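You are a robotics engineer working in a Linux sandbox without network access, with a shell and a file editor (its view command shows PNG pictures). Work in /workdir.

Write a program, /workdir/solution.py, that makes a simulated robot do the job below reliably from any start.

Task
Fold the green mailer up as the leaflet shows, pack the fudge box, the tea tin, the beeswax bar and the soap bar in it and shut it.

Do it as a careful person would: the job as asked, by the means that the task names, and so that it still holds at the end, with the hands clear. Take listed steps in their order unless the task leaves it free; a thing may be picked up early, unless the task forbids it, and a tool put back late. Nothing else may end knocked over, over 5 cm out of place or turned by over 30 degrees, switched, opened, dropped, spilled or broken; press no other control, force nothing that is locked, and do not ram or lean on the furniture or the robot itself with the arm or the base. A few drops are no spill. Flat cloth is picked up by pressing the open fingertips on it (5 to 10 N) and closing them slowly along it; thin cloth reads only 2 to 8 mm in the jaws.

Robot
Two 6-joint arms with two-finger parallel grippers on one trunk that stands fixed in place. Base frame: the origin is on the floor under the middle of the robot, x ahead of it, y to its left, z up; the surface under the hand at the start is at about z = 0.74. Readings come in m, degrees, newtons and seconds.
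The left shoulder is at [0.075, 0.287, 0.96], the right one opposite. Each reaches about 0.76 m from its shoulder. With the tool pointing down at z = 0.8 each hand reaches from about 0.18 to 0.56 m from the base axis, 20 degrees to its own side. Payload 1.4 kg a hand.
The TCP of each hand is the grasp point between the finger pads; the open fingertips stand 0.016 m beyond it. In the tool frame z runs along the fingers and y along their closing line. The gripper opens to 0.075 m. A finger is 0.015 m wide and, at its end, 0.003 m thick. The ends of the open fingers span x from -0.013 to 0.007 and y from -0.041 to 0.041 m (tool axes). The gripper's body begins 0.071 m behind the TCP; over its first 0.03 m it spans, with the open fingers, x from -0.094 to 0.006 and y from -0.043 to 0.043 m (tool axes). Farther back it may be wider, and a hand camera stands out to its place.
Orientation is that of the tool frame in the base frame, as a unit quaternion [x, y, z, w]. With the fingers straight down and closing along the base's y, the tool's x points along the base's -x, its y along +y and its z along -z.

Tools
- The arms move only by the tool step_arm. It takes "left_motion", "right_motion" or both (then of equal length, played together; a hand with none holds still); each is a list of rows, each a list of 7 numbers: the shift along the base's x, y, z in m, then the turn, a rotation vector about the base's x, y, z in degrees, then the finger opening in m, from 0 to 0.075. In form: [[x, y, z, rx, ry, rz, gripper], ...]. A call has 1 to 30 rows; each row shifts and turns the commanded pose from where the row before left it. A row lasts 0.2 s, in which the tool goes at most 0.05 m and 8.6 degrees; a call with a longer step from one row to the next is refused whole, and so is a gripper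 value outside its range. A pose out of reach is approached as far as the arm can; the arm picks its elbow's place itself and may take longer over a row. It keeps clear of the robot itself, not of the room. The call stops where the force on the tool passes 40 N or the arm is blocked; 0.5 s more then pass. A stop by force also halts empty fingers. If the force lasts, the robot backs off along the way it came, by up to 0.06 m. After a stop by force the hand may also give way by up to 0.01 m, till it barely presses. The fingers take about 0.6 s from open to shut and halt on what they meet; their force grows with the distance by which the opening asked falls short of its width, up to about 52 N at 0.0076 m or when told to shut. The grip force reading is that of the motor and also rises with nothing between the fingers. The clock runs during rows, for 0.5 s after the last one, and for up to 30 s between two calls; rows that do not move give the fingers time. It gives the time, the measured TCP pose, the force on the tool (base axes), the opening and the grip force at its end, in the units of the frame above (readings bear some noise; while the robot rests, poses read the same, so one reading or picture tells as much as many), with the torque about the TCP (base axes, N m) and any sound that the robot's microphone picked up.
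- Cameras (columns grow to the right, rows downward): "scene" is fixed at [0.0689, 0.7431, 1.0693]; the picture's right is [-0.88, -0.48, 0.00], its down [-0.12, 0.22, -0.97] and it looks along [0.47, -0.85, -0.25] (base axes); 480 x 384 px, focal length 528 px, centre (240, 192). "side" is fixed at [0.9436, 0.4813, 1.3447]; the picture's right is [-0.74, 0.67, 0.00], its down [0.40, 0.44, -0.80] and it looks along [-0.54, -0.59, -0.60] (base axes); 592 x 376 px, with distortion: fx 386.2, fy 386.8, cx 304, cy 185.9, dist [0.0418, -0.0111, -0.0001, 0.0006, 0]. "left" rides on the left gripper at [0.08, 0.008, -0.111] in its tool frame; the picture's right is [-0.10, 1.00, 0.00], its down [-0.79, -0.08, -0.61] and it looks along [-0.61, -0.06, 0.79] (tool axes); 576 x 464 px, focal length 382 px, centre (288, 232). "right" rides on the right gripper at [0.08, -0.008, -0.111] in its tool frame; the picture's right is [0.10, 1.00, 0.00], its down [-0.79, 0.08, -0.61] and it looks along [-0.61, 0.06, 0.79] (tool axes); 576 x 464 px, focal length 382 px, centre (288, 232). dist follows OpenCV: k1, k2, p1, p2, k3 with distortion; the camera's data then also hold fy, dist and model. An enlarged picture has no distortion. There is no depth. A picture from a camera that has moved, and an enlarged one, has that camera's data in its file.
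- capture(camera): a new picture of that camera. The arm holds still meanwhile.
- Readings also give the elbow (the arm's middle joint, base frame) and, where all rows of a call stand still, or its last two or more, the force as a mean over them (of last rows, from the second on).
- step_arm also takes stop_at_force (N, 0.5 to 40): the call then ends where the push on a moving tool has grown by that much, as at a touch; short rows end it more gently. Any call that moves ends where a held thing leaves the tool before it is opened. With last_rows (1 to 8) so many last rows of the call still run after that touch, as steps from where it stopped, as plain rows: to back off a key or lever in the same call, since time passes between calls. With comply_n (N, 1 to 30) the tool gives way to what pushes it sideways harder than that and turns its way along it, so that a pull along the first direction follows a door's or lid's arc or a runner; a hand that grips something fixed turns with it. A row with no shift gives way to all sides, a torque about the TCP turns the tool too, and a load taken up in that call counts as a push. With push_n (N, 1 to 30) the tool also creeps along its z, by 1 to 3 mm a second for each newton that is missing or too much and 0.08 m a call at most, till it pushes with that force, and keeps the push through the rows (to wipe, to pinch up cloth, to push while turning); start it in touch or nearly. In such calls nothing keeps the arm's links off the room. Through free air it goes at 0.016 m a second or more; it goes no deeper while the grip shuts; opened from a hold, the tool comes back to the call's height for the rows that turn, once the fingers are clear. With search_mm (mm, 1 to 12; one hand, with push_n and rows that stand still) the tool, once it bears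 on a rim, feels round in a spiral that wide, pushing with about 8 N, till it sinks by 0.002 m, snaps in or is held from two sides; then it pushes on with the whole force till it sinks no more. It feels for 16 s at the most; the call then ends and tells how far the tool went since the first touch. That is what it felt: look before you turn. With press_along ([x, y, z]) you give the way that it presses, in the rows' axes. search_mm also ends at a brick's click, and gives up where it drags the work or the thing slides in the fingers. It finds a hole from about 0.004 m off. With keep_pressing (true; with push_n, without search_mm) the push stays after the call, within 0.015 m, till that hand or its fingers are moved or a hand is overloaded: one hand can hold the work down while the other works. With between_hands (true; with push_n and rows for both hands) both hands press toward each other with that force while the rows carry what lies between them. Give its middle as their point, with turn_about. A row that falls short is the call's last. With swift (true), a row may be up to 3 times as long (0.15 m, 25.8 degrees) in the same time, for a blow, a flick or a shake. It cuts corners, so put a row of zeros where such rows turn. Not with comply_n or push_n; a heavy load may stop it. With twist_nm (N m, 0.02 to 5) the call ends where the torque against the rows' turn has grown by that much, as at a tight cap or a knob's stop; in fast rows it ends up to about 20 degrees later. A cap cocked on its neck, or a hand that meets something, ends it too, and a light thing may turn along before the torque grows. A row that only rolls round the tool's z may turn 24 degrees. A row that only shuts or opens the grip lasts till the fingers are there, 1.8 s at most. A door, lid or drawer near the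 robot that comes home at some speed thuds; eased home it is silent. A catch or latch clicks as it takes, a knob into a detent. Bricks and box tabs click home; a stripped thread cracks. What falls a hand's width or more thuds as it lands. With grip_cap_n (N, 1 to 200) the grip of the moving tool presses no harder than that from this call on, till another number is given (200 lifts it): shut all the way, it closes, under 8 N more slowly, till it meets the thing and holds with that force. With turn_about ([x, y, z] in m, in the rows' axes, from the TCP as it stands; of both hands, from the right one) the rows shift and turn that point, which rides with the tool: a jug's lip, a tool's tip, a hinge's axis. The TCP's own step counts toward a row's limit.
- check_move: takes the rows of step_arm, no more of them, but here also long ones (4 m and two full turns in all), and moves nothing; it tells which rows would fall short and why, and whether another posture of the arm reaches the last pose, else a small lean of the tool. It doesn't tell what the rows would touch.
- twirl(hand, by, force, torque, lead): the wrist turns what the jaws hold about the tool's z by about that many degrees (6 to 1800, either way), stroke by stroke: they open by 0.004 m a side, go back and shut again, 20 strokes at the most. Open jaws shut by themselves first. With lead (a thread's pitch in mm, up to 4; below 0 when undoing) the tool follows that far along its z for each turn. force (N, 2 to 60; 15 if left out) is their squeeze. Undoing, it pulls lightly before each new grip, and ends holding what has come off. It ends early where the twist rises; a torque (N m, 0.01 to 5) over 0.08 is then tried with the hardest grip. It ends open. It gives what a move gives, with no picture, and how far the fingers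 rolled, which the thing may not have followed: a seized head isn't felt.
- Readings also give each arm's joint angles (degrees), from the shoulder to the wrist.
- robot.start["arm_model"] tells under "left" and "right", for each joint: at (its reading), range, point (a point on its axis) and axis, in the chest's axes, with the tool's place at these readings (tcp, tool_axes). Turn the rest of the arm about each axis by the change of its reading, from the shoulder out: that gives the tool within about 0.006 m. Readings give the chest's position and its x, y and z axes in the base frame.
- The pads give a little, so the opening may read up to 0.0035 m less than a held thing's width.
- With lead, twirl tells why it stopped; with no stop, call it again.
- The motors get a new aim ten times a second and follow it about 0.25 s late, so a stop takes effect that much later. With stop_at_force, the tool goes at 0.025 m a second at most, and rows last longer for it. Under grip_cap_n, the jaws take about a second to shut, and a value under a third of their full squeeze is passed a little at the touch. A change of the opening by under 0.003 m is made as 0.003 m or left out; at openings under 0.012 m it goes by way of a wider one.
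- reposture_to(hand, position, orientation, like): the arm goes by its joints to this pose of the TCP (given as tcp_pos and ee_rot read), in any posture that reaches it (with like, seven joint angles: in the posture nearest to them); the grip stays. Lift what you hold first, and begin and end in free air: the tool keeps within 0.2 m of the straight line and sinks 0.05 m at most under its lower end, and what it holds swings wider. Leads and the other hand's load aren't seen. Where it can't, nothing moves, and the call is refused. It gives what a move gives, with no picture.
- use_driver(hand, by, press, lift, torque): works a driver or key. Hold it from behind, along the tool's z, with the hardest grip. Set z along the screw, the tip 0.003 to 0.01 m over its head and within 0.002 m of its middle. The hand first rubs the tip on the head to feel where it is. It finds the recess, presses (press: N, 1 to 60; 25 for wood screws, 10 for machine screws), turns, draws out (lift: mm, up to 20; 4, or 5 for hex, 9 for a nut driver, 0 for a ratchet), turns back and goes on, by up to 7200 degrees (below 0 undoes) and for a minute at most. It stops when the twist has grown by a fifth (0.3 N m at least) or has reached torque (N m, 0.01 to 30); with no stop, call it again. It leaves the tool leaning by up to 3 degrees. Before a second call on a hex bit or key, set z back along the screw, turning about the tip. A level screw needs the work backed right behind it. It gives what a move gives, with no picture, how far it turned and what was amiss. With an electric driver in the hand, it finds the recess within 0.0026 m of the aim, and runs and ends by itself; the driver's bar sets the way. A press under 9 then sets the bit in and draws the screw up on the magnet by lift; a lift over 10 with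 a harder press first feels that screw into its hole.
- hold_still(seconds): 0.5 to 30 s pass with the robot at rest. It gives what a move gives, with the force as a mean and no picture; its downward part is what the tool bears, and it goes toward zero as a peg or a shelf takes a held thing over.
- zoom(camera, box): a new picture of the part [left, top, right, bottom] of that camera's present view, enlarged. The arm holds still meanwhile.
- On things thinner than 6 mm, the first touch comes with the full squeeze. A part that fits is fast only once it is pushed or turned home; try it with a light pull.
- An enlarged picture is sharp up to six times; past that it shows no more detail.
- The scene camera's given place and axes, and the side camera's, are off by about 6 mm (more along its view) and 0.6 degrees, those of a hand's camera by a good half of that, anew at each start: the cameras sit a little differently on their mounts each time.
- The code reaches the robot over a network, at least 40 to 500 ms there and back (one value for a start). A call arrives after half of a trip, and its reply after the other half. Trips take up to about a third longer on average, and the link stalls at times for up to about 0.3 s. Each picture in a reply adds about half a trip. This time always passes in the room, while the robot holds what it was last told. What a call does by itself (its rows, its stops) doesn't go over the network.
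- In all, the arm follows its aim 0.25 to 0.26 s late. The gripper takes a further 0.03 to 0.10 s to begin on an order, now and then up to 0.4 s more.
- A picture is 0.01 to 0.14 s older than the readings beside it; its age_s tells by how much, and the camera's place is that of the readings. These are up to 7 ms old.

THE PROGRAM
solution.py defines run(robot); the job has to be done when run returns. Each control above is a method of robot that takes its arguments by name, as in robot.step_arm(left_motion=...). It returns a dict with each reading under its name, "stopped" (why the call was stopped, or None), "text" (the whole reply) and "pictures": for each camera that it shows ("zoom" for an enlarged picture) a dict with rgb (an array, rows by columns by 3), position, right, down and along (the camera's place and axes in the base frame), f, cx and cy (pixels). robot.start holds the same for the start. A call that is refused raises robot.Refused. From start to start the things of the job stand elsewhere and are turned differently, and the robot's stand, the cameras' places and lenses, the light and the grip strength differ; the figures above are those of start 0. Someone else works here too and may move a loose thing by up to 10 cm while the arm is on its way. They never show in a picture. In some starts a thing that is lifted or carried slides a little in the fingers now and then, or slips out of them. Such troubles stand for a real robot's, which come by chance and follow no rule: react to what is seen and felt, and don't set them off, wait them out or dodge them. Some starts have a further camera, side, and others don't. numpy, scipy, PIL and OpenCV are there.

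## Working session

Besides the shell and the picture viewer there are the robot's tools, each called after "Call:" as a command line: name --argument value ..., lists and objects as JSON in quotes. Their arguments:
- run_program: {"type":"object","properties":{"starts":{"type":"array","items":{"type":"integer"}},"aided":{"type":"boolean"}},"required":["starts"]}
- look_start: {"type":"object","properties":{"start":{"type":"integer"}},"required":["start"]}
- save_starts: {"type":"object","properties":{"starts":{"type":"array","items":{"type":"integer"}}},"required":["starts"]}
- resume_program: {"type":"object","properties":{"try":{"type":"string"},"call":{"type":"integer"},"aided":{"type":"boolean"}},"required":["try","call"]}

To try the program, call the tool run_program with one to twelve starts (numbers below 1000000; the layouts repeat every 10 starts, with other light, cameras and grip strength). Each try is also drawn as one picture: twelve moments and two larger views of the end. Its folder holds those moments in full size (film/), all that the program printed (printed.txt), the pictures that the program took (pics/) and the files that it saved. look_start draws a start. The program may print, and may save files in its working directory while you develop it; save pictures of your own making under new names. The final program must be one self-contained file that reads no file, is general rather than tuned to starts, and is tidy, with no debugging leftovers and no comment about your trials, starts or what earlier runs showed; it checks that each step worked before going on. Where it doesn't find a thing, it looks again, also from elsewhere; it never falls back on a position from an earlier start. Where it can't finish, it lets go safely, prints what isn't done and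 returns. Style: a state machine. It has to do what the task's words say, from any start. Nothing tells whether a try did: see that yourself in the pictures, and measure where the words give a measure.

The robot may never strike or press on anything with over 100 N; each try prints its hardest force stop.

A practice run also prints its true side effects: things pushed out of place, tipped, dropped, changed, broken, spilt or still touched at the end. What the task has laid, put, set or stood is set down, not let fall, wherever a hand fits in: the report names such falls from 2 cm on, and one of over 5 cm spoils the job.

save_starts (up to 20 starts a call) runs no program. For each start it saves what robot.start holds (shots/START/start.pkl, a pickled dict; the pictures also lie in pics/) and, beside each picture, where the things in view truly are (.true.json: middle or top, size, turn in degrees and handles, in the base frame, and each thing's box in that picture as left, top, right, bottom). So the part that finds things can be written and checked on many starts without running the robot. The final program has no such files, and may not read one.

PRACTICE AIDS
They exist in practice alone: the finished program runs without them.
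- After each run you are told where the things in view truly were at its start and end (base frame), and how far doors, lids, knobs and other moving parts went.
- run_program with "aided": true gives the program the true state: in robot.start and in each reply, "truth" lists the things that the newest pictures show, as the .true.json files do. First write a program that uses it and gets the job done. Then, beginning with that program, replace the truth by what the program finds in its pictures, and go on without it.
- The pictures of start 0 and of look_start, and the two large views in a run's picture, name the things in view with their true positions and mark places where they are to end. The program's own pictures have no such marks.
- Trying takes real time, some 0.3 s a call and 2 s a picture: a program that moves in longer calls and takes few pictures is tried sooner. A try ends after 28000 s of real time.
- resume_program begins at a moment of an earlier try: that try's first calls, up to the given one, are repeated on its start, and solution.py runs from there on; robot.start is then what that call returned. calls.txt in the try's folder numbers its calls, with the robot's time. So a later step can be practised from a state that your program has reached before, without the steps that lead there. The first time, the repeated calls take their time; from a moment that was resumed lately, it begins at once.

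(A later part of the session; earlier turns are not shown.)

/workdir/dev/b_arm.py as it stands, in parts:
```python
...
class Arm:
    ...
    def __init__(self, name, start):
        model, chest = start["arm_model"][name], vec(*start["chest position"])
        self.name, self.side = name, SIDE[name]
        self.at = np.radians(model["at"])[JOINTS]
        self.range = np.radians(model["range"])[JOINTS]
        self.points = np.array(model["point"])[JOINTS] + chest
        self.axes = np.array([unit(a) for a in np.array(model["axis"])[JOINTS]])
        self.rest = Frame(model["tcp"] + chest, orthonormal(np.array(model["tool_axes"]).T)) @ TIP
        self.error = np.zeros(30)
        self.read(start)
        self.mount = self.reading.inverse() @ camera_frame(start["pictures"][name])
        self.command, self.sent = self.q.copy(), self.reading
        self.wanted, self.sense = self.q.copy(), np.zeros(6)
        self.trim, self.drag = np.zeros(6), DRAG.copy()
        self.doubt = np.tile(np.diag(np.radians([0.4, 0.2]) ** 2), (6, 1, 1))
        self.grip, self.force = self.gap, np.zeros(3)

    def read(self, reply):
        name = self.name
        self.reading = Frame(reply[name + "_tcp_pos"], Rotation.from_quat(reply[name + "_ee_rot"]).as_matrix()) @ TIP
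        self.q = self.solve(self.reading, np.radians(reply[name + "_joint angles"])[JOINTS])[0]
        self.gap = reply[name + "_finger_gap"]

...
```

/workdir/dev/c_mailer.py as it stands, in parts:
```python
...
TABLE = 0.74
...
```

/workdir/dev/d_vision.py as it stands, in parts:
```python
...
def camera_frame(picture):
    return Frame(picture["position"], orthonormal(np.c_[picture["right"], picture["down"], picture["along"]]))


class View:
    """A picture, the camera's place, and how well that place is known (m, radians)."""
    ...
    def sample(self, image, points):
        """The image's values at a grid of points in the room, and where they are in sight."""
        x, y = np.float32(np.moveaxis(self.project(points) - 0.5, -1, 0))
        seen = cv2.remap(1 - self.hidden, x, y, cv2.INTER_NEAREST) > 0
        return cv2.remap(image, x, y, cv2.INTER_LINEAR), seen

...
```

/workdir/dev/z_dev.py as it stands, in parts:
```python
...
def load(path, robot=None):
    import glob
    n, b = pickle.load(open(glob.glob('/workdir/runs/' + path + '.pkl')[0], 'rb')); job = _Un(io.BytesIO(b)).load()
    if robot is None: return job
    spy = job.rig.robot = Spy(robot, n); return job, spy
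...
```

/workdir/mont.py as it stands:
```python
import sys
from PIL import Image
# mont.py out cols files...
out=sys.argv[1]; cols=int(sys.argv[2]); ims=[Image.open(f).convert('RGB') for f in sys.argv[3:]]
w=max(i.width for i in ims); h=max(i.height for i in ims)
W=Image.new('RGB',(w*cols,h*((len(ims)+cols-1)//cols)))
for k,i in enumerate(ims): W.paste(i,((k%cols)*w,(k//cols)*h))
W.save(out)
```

Call:
resume_program --try "009_start4" --call 89 --aided true

```text
start 4: the program ran to its end; ended at 169 s after 19 calls; force stops 0; side effects: gift mailer is still touched; gift mailer right inner is still touched; picture: runs/010_start4/film.png
truly, at the start (base frame, m): green mailer middle [0.433, -0.01, 0.741], turned -111.0 degrees; fudge box middle [0.356, 0.246, 0.749], turned -53.0 degrees; green mailer inside top [0.436, -0.011, 0.743], turned -111.0 degrees; tea tin middle [0.486, 0.392, 0.749], turned 112.0 degrees; beeswax bar middle [0.4, -0.333, 0.748], turned -3.0 degrees; soap bar middle [0.68, -0.422, 0.749], turned 9.0 degrees; green mailer left front ear middle [0.392, 0.151, 0.741], turned to -0.0 degrees (shut 90.0, open 0.0); green mailer front wall middle [0.342, 0.026, 0.741], turned to 0.0 degrees (shut 90.0, open 0.0); green mailer left outer wall middle [0.484, 0.121, 0.741], turned to 0.0 degrees (shut 90.0, open 0.0); green mailer left wall top middle [0.496, 0.153, 0.741], turned to 0.0 degrees (shut 90.0, open 0.0); green mailer right front ear middle [0.293, -0.1, 0.741], turned to -0.0 degrees (shut 90.0, open 0.0); green mailer left inner wall middle [0.509, 0.185, 0.741], turned to 0.0 degrees (shut 90.0, open 0.0); green mailer right outer wall middle [0.382, -0.14, 0.741], turned to 0.0 degrees (shut 90.0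, open 0.0); green mailer right wall top middle [0.369, -0.173, 0.741], turned to 0.0 degrees (shut 90.0, open 0.0); green mailer right inner wall middle [0.357, -0.204, 0.741], turned to 0.0 degrees (shut 90.0, open 0.0); green mailer left back ear middle [0.572, 0.081, 0.741], turned to 0.0 degrees (shut 90.0, open 0.0)
truly, at the end (base frame, m): green mailer middle [0.453, 0.041, 0.741], turned -112.0 degrees; fudge box middle [0.356, 0.246, 0.749], turned -53.0 degrees; green mailer inside top [0.457, 0.04, 0.743], turned -112.0 degrees; tea tin middle [0.486, 0.392, 0.749], turned 112.0 degrees; beeswax bar middle [0.4, -0.333, 0.748], turned -3.0 degrees; soap bar middle [0.68, -0.422, 0.749], turned 9.0 degrees; green mailer right inner wall middle [0.38, -0.139, 0.78], turned to 7.3 degrees (shut 90.0, open 0.0); green mailer right wall top middle [0.388, -0.119, 0.754], turned to 35.0 degrees (shut 90.0, open 0.0); green mailer right outer wall middle [0.401, -0.088, 0.746], turned to 9.1 degrees (shut 90.0, open 0.0); green mailer left outer wall middle [0.506, 0.171, 0.742], turned to 0.0 degrees (shut 90.0, open 0.0); green mailer front wall middle [0.362, 0.078, 0.742], turned to 0.0 degrees (shut 90.0, open 0.0); green mailer left front ear middle [0.414, 0.203, 0.742], turned to 0.0 degrees (shut 90.0, open 0.0); green mailer left wall top middle [0.519, 0.203, 0.742], turned to 0.0 degrees (shut 90.0, open 0.0); green mailer right front ear middle [0.313, -0.047, 0.742], turned to 0.0 degrees (shut 90.0, open 0.0); green mailer right back ear middle [0.492, -0.12, 0.742], turned to 0.0 degrees (shut 90.0, open 0.0); green mailer back wall middle [0.544, 0.004, 0.742], turned to 0.0 degrees (shut 90.0, open 0.0)
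truly, parts that move: green mailer left front ear turns from 90 (shut) to 0 (open) degrees: -0 at the start, -0 to -0 on the way, 0 at the end; green mailer front wall turns from 90 (shut) to 0 (open) degrees: 0 at the start, 0 to 0 on the way, 0 at the end; green mailer left outer wall turns from 90 (shut) to 0 (open) degrees: 0 at the start, 0 to 0 on the way, 0 at the end; green mailer left wall top turns from 90 (shut) to 0 (open) degrees: 0 at the start, 0 to 0 on the way, 0 at the end; green mailer right front ear turns from 90 (shut) to 0 (open) degrees: -0 at the start, -0 to -0 on the way, 0 at the end; green mailer left inner wall turns from 90 (shut) to 0 (open) degrees: 0 at the start, 0 to 0 on the way, -0 at the end; green mailer right outer wall turns from 90 (shut) to 0 (open) degrees: 0 at the start, 0 to 12.6 on the way, 9.1 at the end; green mailer right wall top turns from 90 (shut) to 0 (open) degrees: 0 at the start, 0 to 55.5 on the way, 35 at the end
```

```bash
cd /workdir/runs/010*; cat log.txt; python3 ../../mont.py /tmp/a.png 4 s_*.png
```

```text
[92] [255.1  -0.4   6.1] [-2.1, 1.4, 1.7] [0.441, 0.01, 0.741] -111.0 tilt 0 {'right inner': 3, 'right top': 9}
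[94] [219.2  -1.6   2. ] [-1.8, -5.4, 3.2] [0.441, 0.01, 0.741] -111.0 tilt 0 {'right inner': 5, 'right top': 11}
[95] [210.   -1.8  22.6] [1.0, -3.8, -2.2] [0.441, 0.011, 0.741] -111.0 tilt 0 {'right inner': 11, 'right top': 19, 'right outer': 4}
[96] [183.1  -2.5  21.6] [-4.7, -4.8, 3.4] [0.442, 0.012, 0.741] -111.0 tilt 0 {'right inner': 16, 'right top': 29, 'right outer': 7}
[97] [163.4  -3.1  17. ] [-2.2, -7.6, -0.6] [0.445, 0.02, 0.741] -111.0 tilt 0 {'right inner': 12, 'right top': 36, 'right outer': 12}
[98] [159.7  -3.6  13.4] [-3.2, -8.5, -1.3] [0.447, 0.024, 0.741] -111.0 tilt 0 {'right inner': 14, 'right top': 45, 'right outer': 8}
[100] [191.2   0.4  19.1] [3.2, 0.2, -2.5] [0.447, 0.024, 0.741] -111.0 tilt 0 {'right inner': 8, 'right top': 28, 'right outer': 6}
[101] [147.6  -3.7  17.6] [1.6, -8.9, -2.5] [0.45, 0.032, 0.742] -111.0 tilt 0 {'right top': 52, 'right inner': 10, 'right outer': 12}
[103] [171.3  -0.8  18.2] [0.7, 0.7, 1.2] [0.45, 0.033, 0.741] -111.0 tilt 0 {'right inner': 7, 'right top': 32, 'right outer': 9}
[104] [140.   -4.2  20.1] [-4.8, -10.4, 2.5] [0.453, 0.04, 0.742] -112.0 tilt 0 {'right inner': 9, 'right top': 56, 'right outer': 11}
[106] [161.1  -0.6  23.2] [0.4, 0.3, 1.2] [0.453, 0.041, 0.741] -112.0 tilt 0 {'right inner': 7, 'right top': 35, 'right outer': 9}
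[107] [161.4  -0.7  23. ] [0.3, -0.3, 1.1] [0.453, 0.041, 0.741] -112.0 tilt 0 {'right inner': 7, 'right top': 35, 'right outer': 9}
checkpoint a call 108
```

View /tmp/a.png

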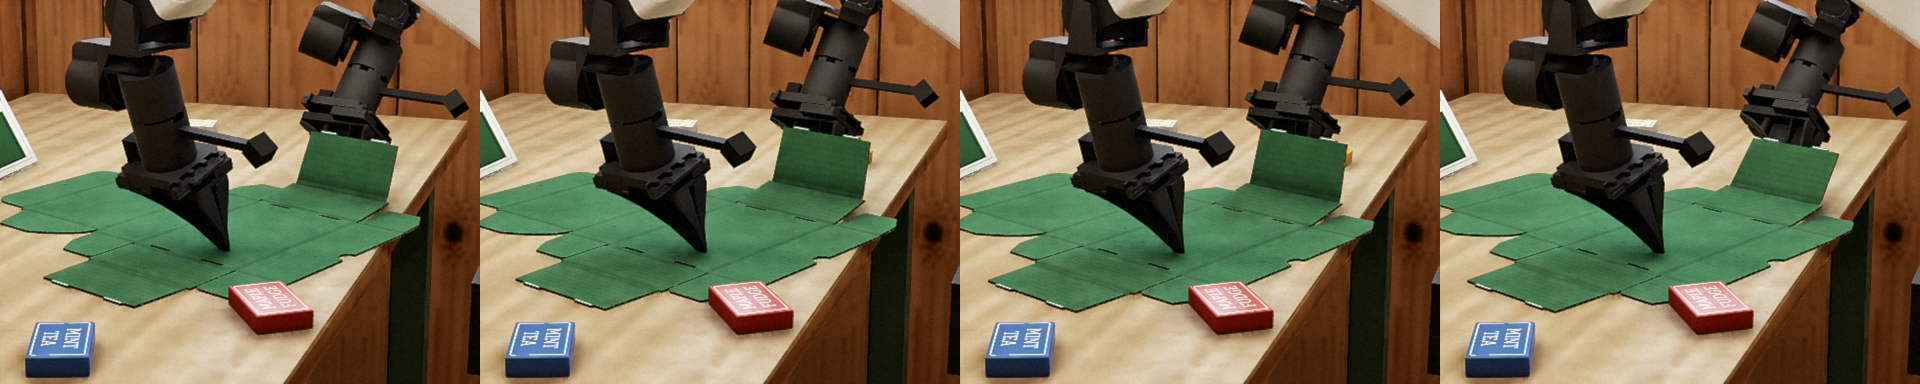

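```bash
cd /workdir/dev; cat > lib.py <<'E'
import glob,pickle,json
for f in sorted(glob.glob('/workdir/dev/[a-w]_*.py')): exec(open(f).read())
np.set_printoptions(precision=1,suppress=True,linewidth=200)
E
cat > /tmp/g.py <<'E'
exec(open('/workdir/dev/lib.py').read())
ims=[]
for s in range(10):
    st=pickle.load(open(f'/workdir/shots/{s}/start.pkl','rb')); p=st['pictures']['side' if s in (0,2,3,4,5,6,8) else 'scene']
    v=View(p,camera_frame(p),(0,0)); y,x=np.meshgrid(np.arange(0.7,-0.7,-0.004),np.arange(1.0,0.1,-0.004))
    im,seen=v.sample(v.rgb,np.stack([x,y,0*x+TABLE],-1)); im=im.copy()
    for k in np.arange(0.2,1,0.1): im[int(round((1-k)/0.004)),::3]=[0,0,255] if abs(k-0.3)>0.01 else [255,0,0]
    im[::3,175]=[0,0,255]; cv2.putText(im,str(s),(5,20),0,0.7,(255,0,255),2); ims.append(im)
cv2.imwrite('/tmp/a.png',np.vstack([np.hstack(ims[:5]),np.hstack(ims[5:])])[...,::-1])
E
python3 /tmp/g.py
```

```text
(no output)
```

View /tmp/a.png

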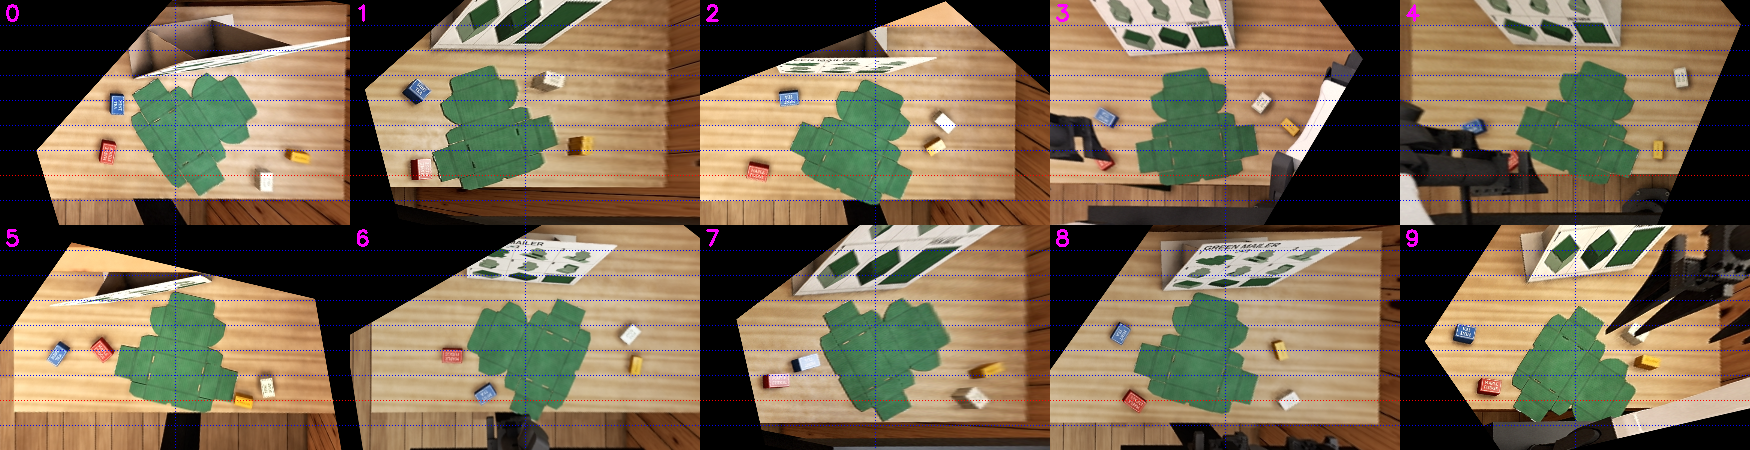

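```bash
cd /workdir/dev; wc -l *.py; cat a_math.py b_arm.py
```

```text
   95 a_math.py
  136 b_arm.py
  122 c_mailer.py
  160 d_vision.py
   20 e1.py
   30 e2.py
   24 e3.py
  126 e_rig.py
   86 f_calib.py
   72 flat.py
   68 kin.py
    3 lib.py
   20 mv0.py
   15 x_tmp.py
   54 z_dev.py
 1031 total
import cv2
import numpy as np
from scipy.optimize import least_squares
from scipy.spatial import cKDTree
from scipy.spatial.transform import Rotation

# ---------------------------------------------------------------- geometry

X, Y, Z = np.eye(3)
MM = 0.001


def vec(*values):
    return np.array(values, float)


def unit(v):
    return v / np.linalg.norm(v)


def rot(v):
    """Rotation matrix of a rotation vector in radians."""
    return cv2.Rodrigues(np.asarray(v, float))[0]


def turn(axis, degrees):
    return rot(np.asarray(axis, float) * np.radians(degrees))


def rotvec(matrix):
    return Rotation.from_matrix(matrix).as_rotvec()


def orthonormal(matrix):
    u, _, vt = np.linalg.svd(matrix)
    return u @ vt


def wrap(degrees):
    return (degrees + 180) % 360 - 180


def polar(degrees):
    return vec(np.cos(np.radians(degrees)), np.sin(np.radians(degrees)), 0)


def azimuth(v):
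    return np.degrees(np.arctan2(v[1], v[0]))


def aim(heading, lean=0.0, bank=0.0):
    """Tool axes with the fingers' sloping edge toward `heading`.

    The fingers point down, then forward by `lean` and to the left by `bank` (degrees).
    """
    return turn(Z, heading) @ turn(X, bank) @ turn(Y, -lean) @ np.diag([-1.0, 1.0, -1.0])


class Frame:
    """A rigid placement: an origin and axes (the columns of a matrix)."""

    def __init__(self, origin=(0, 0, 0), axes=np.eye(3)):
        self.origin, self.axes = np.array(origin, float), axes

    def __matmul__(self, other):
        if isinstance(other, Frame):
            return Frame(self @ other.origin, self.axes @ other.axes)
        return np.asarray(other) @ self.axes.T + self.origin

    def inverse(self):
        return Frame(-self.origin @ self.axes, self.axes.T)

    def shifted(self, by):
        return Frame(self.origin + by, self.axes)

    def nudged(self, step):
        """Shifted by step[:3] and turned about its origin by the rotation vector step[3:]."""
        return Frame(self.origin + step[:3], rot(step[3:]) @ self.axes)

    def minus(self, other):
        """The step that nudges `other` into this frame."""
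        return np.r_[self.origin - other.origin, rotvec(self.axes @ other.axes.T)]

    def blend(self, other, share):
        return self.nudged(share * other.minus(self))

    @property
    def yaw(self):
        return azimuth(self.axes[:, 0])


def swing(point, axis, degrees):
    """The motion that turns about a line."""
    axes = turn(axis, degrees)
    return Frame(point - axes @ point, axes)


# ---------------------------------------------------------------- the arms

SIDE = {"left": 1, "right": -1}
JOINTS = [0, 1, 3, 4, 5, 6]
TIP = Frame((0, 0, 0.016))
OPEN, SHUT = 0.075, 0.0
STIFFNESS = vec(80, 80, 80, 10, 10, 10)           # N m per radian, joint by joint
DRAG = np.radians([0.2, 0.8, 0.55, 0.33, 0.38, 0.48])  # how far a joint trails its command
LINK_MASS = (1.2, 0.9, 0.6, 0.8)

# The arm's error terms and their spreads: joint zeros, sag, backlash, base and camera mount.
ZERO, SAG, LASH, BASE, MOUNT = (slice(6 * k, 6 * k + 6) for k in range(5))
ERROR_SPREAD = np.r_[np.radians([0.7, 0.7, 0.7, 3, 3, 3]), np.radians([0.01, 0.06, 0.1, 0.4, 0.3, 0.01]),
                     np.radians([0.1] * 6), [0.015] * 3, np.radians([0.8] * 3),
                     [0.003] * 3, np.radians([0.4] * 3)]


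def finger_hulls(gap):
    """Convex pieces of the fingers and their rail, in the fingertip frame."""
    sections = [(0.0, -0.006, 0.003), (-0.018, -0.022, 0.007), (-0.046, -0.05, 0.014),
                (-0.066, -0.094, 0.023), (-0.088, -0.094, 0.023)]
    hulls = [[(x, side * (gap / 2 + y), z) for z, back, thick in pair for x in (0.006, back) for y in (0, thick)]
             for side in (1, -1) for pair in zip(sections, sections[1:])]
    hulls.append([(x, y, z) for x in (0.008, -0.096) for y in (-0.05, 0.05) for z in (-0.074, -0.106)])
    return np.array(hulls)


class Arm:
    """One arm: its kinematics as read, and the errors that lie between reading and truth."""

    def __init__(self, name, start):
        model, chest = start["arm_model"][name], vec(*start["chest position"])
        self.name, self.side = name, SIDE[name]
        self.at = np.radians(model["at"])[JOINTS]
        self.range = np.radians(model["range"])[JOINTS]
        self.points = np.array(model["point"])[JOINTS] + chest
        self.axes = np.array([unit(a) for a in np.array(model["axis"])[JOINTS]])
        self.rest = Frame(model["tcp"] + chest, orthonormal(np.array(model["tool_axes"]).T)) @ TIP
        self.error = np.zeros(30)
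        self.read(start)
        self.mount = self.reading.inverse() @ camera_frame(start["pictures"][name])
        self.command, self.sent = self.q.copy(), self.reading
        self.wanted, self.sense = self.q.copy(), np.zeros(6)
        self.trim, self.drag = np.zeros(6), DRAG.copy()
        self.doubt = np.tile(np.diag(np.radians([0.4, 0.2]) ** 2), (6, 1, 1))
        self.grip, self.force = self.gap, np.zeros(3)

    def read(self, reply):
        name = self.name
        self.reading = Frame(reply[name + "_tcp_pos"], Rotation.from_quat(reply[name + "_ee_rot"]).as_matrix()) @ TIP
        self.q = self.solve(self.reading, np.radians(reply[name + "_joint angles"])[JOINTS])[0]
        self.gap = reply[name + "_finger_gap"]

    def chain(self, q):
        """The fingertip frame, and each joint's point and axis, at joint angles q."""
        axes, shift = np.eye(3), np.zeros(3)
        points, lines = np.empty((6, 3)), np.empty((6, 3))
        for j, (line, point, angle) in enumerate(zip(self.axes, self.points, q - self.at)):
            points[j], lines[j] = axes @ point + shift, axes @ line
            axes = axes @ rot(line * angle)
            shift = points[j] - axes @ point
        return Frame(shift, axes) @ self.rest, points, lines

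    def jacobian(self, q):
        tip, points, lines = self.chain(q)
        return tip, np.vstack([np.cross(lines, tip.origin - points).T, lines.T])

    def solve(self, goal, q):
        """Joint angles for a fingertip frame, and by how much they miss it (m)."""
        weight = vec(1, 1, 1, 0.2, 0.2, 0.2)
        for _ in range(40):
            tip, jacobian = self.jacobian(q)
            miss, jacobian = goal.minus(tip) * weight, jacobian * weight[:, None]
            if miss @ miss < 1e-10:
                break
            step = np.linalg.solve(jacobian.T @ jacobian + 1e-5 * np.eye(6), jacobian.T @ miss)
            q = np.clip(q + step * min(1, 0.4 / (np.abs(step).max() + 1e-9)), *self.range.T)
        return q, np.linalg.norm(miss)

    def gravity(self, q):
        tip, points, lines = self.chain(q)
        centres = [points[1:3].mean(0), points[2:4].mean(0), points[4], tip @ vec(-0.044, 0, -0.116)]
        weights = 9.8 * np.array(LINK_MASS)[:, None] * (np.arange(6) <= np.array([[1], [2], [3], [5]]))
        arms = np.array(centres)[:, None] - points
        return (weights * (arms[..., 0] * lines[:, 1] - arms[..., 1] * lines[:, 0])).sum(0)

    def footing(self, error):
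        axes = rot(error[BASE][3:])
        return Frame(self.points[0] - axes @ self.points[0] + error[BASE][:3], axes)

    def true_tip(self, q, lag, error, torque=None):
        torque = self.gravity(q) if torque is None else torque
        bent = q + error[ZERO] + error[SAG] * torque + error[LASH] * np.tanh(lag / 0.002)
        return self.footing(error) @ self.chain(bent)[0]

    def true_mount(self, error):
        return self.mount.nudged(error[MOUNT])

    @property
    def tip(self):
        """Where the fingertips truly are."""
        return self.true_tip(self.q, self.command - self.q, self.error)

    @property
    def goal(self):
        """Where the fingertips are meant to be."""
        return self.true_tip(self.wanted, np.zeros(6), self.error)

    def angles_for(self, goal, near=None):
        """The joint readings that put the fingertips truly at `goal`, and the miss (m)."""
        near = self.wanted if near is None else near
        q, miss = self.solve(self.footing(self.error).inverse() @ goal, near + self.error[ZERO])
        q = q - self.error[ZERO] - self.error[SAG] * self.gravity(q)
        return q, miss + 0.2 * np.abs(q - np.clip(q, *self.range.T)).max()

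    def learn(self):
        """In free air: revise each joint's offset and drag from where it has come to rest."""
        short = self.wanted - self.q
        for j, sense in enumerate(self.sense):
            doubt, cause = self.doubt[j] + np.diag(np.radians([0.1, 0.05]) ** 2), vec(1, sense)
            gain = doubt @ cause / (cause @ doubt @ cause + np.radians(0.12) ** 2)
            self.doubt[j] = doubt - np.outer(gain, cause @ doubt)
            self.trim[j], self.drag[j] = (self.trim[j], self.drag[j]) + gain * np.clip(short[j], -0.015, 0.015)
        self.drag = np.clip(self.drag, 0.3 * DRAG, 2 * DRAG)
        self.sense = np.where(np.abs(short) > 0.001, np.sign(short), self.sense)

    def slack(self, goal):
        """The least distance of a joint from its end at `goal` (degrees); negative if out of reach."""
        reach = goal.origin - self.points[0]
        seed = np.radians([-self.side * azimuth(reach), 40, 80, 50, 90, 0])
        q, miss = self.angles_for(goal, seed)
        if miss > 0.0005:
            return -1000 * miss
        return np.degrees(min(np.abs(q[:, None] - self.range).min(), (q[2] - np.radians(20))))
```

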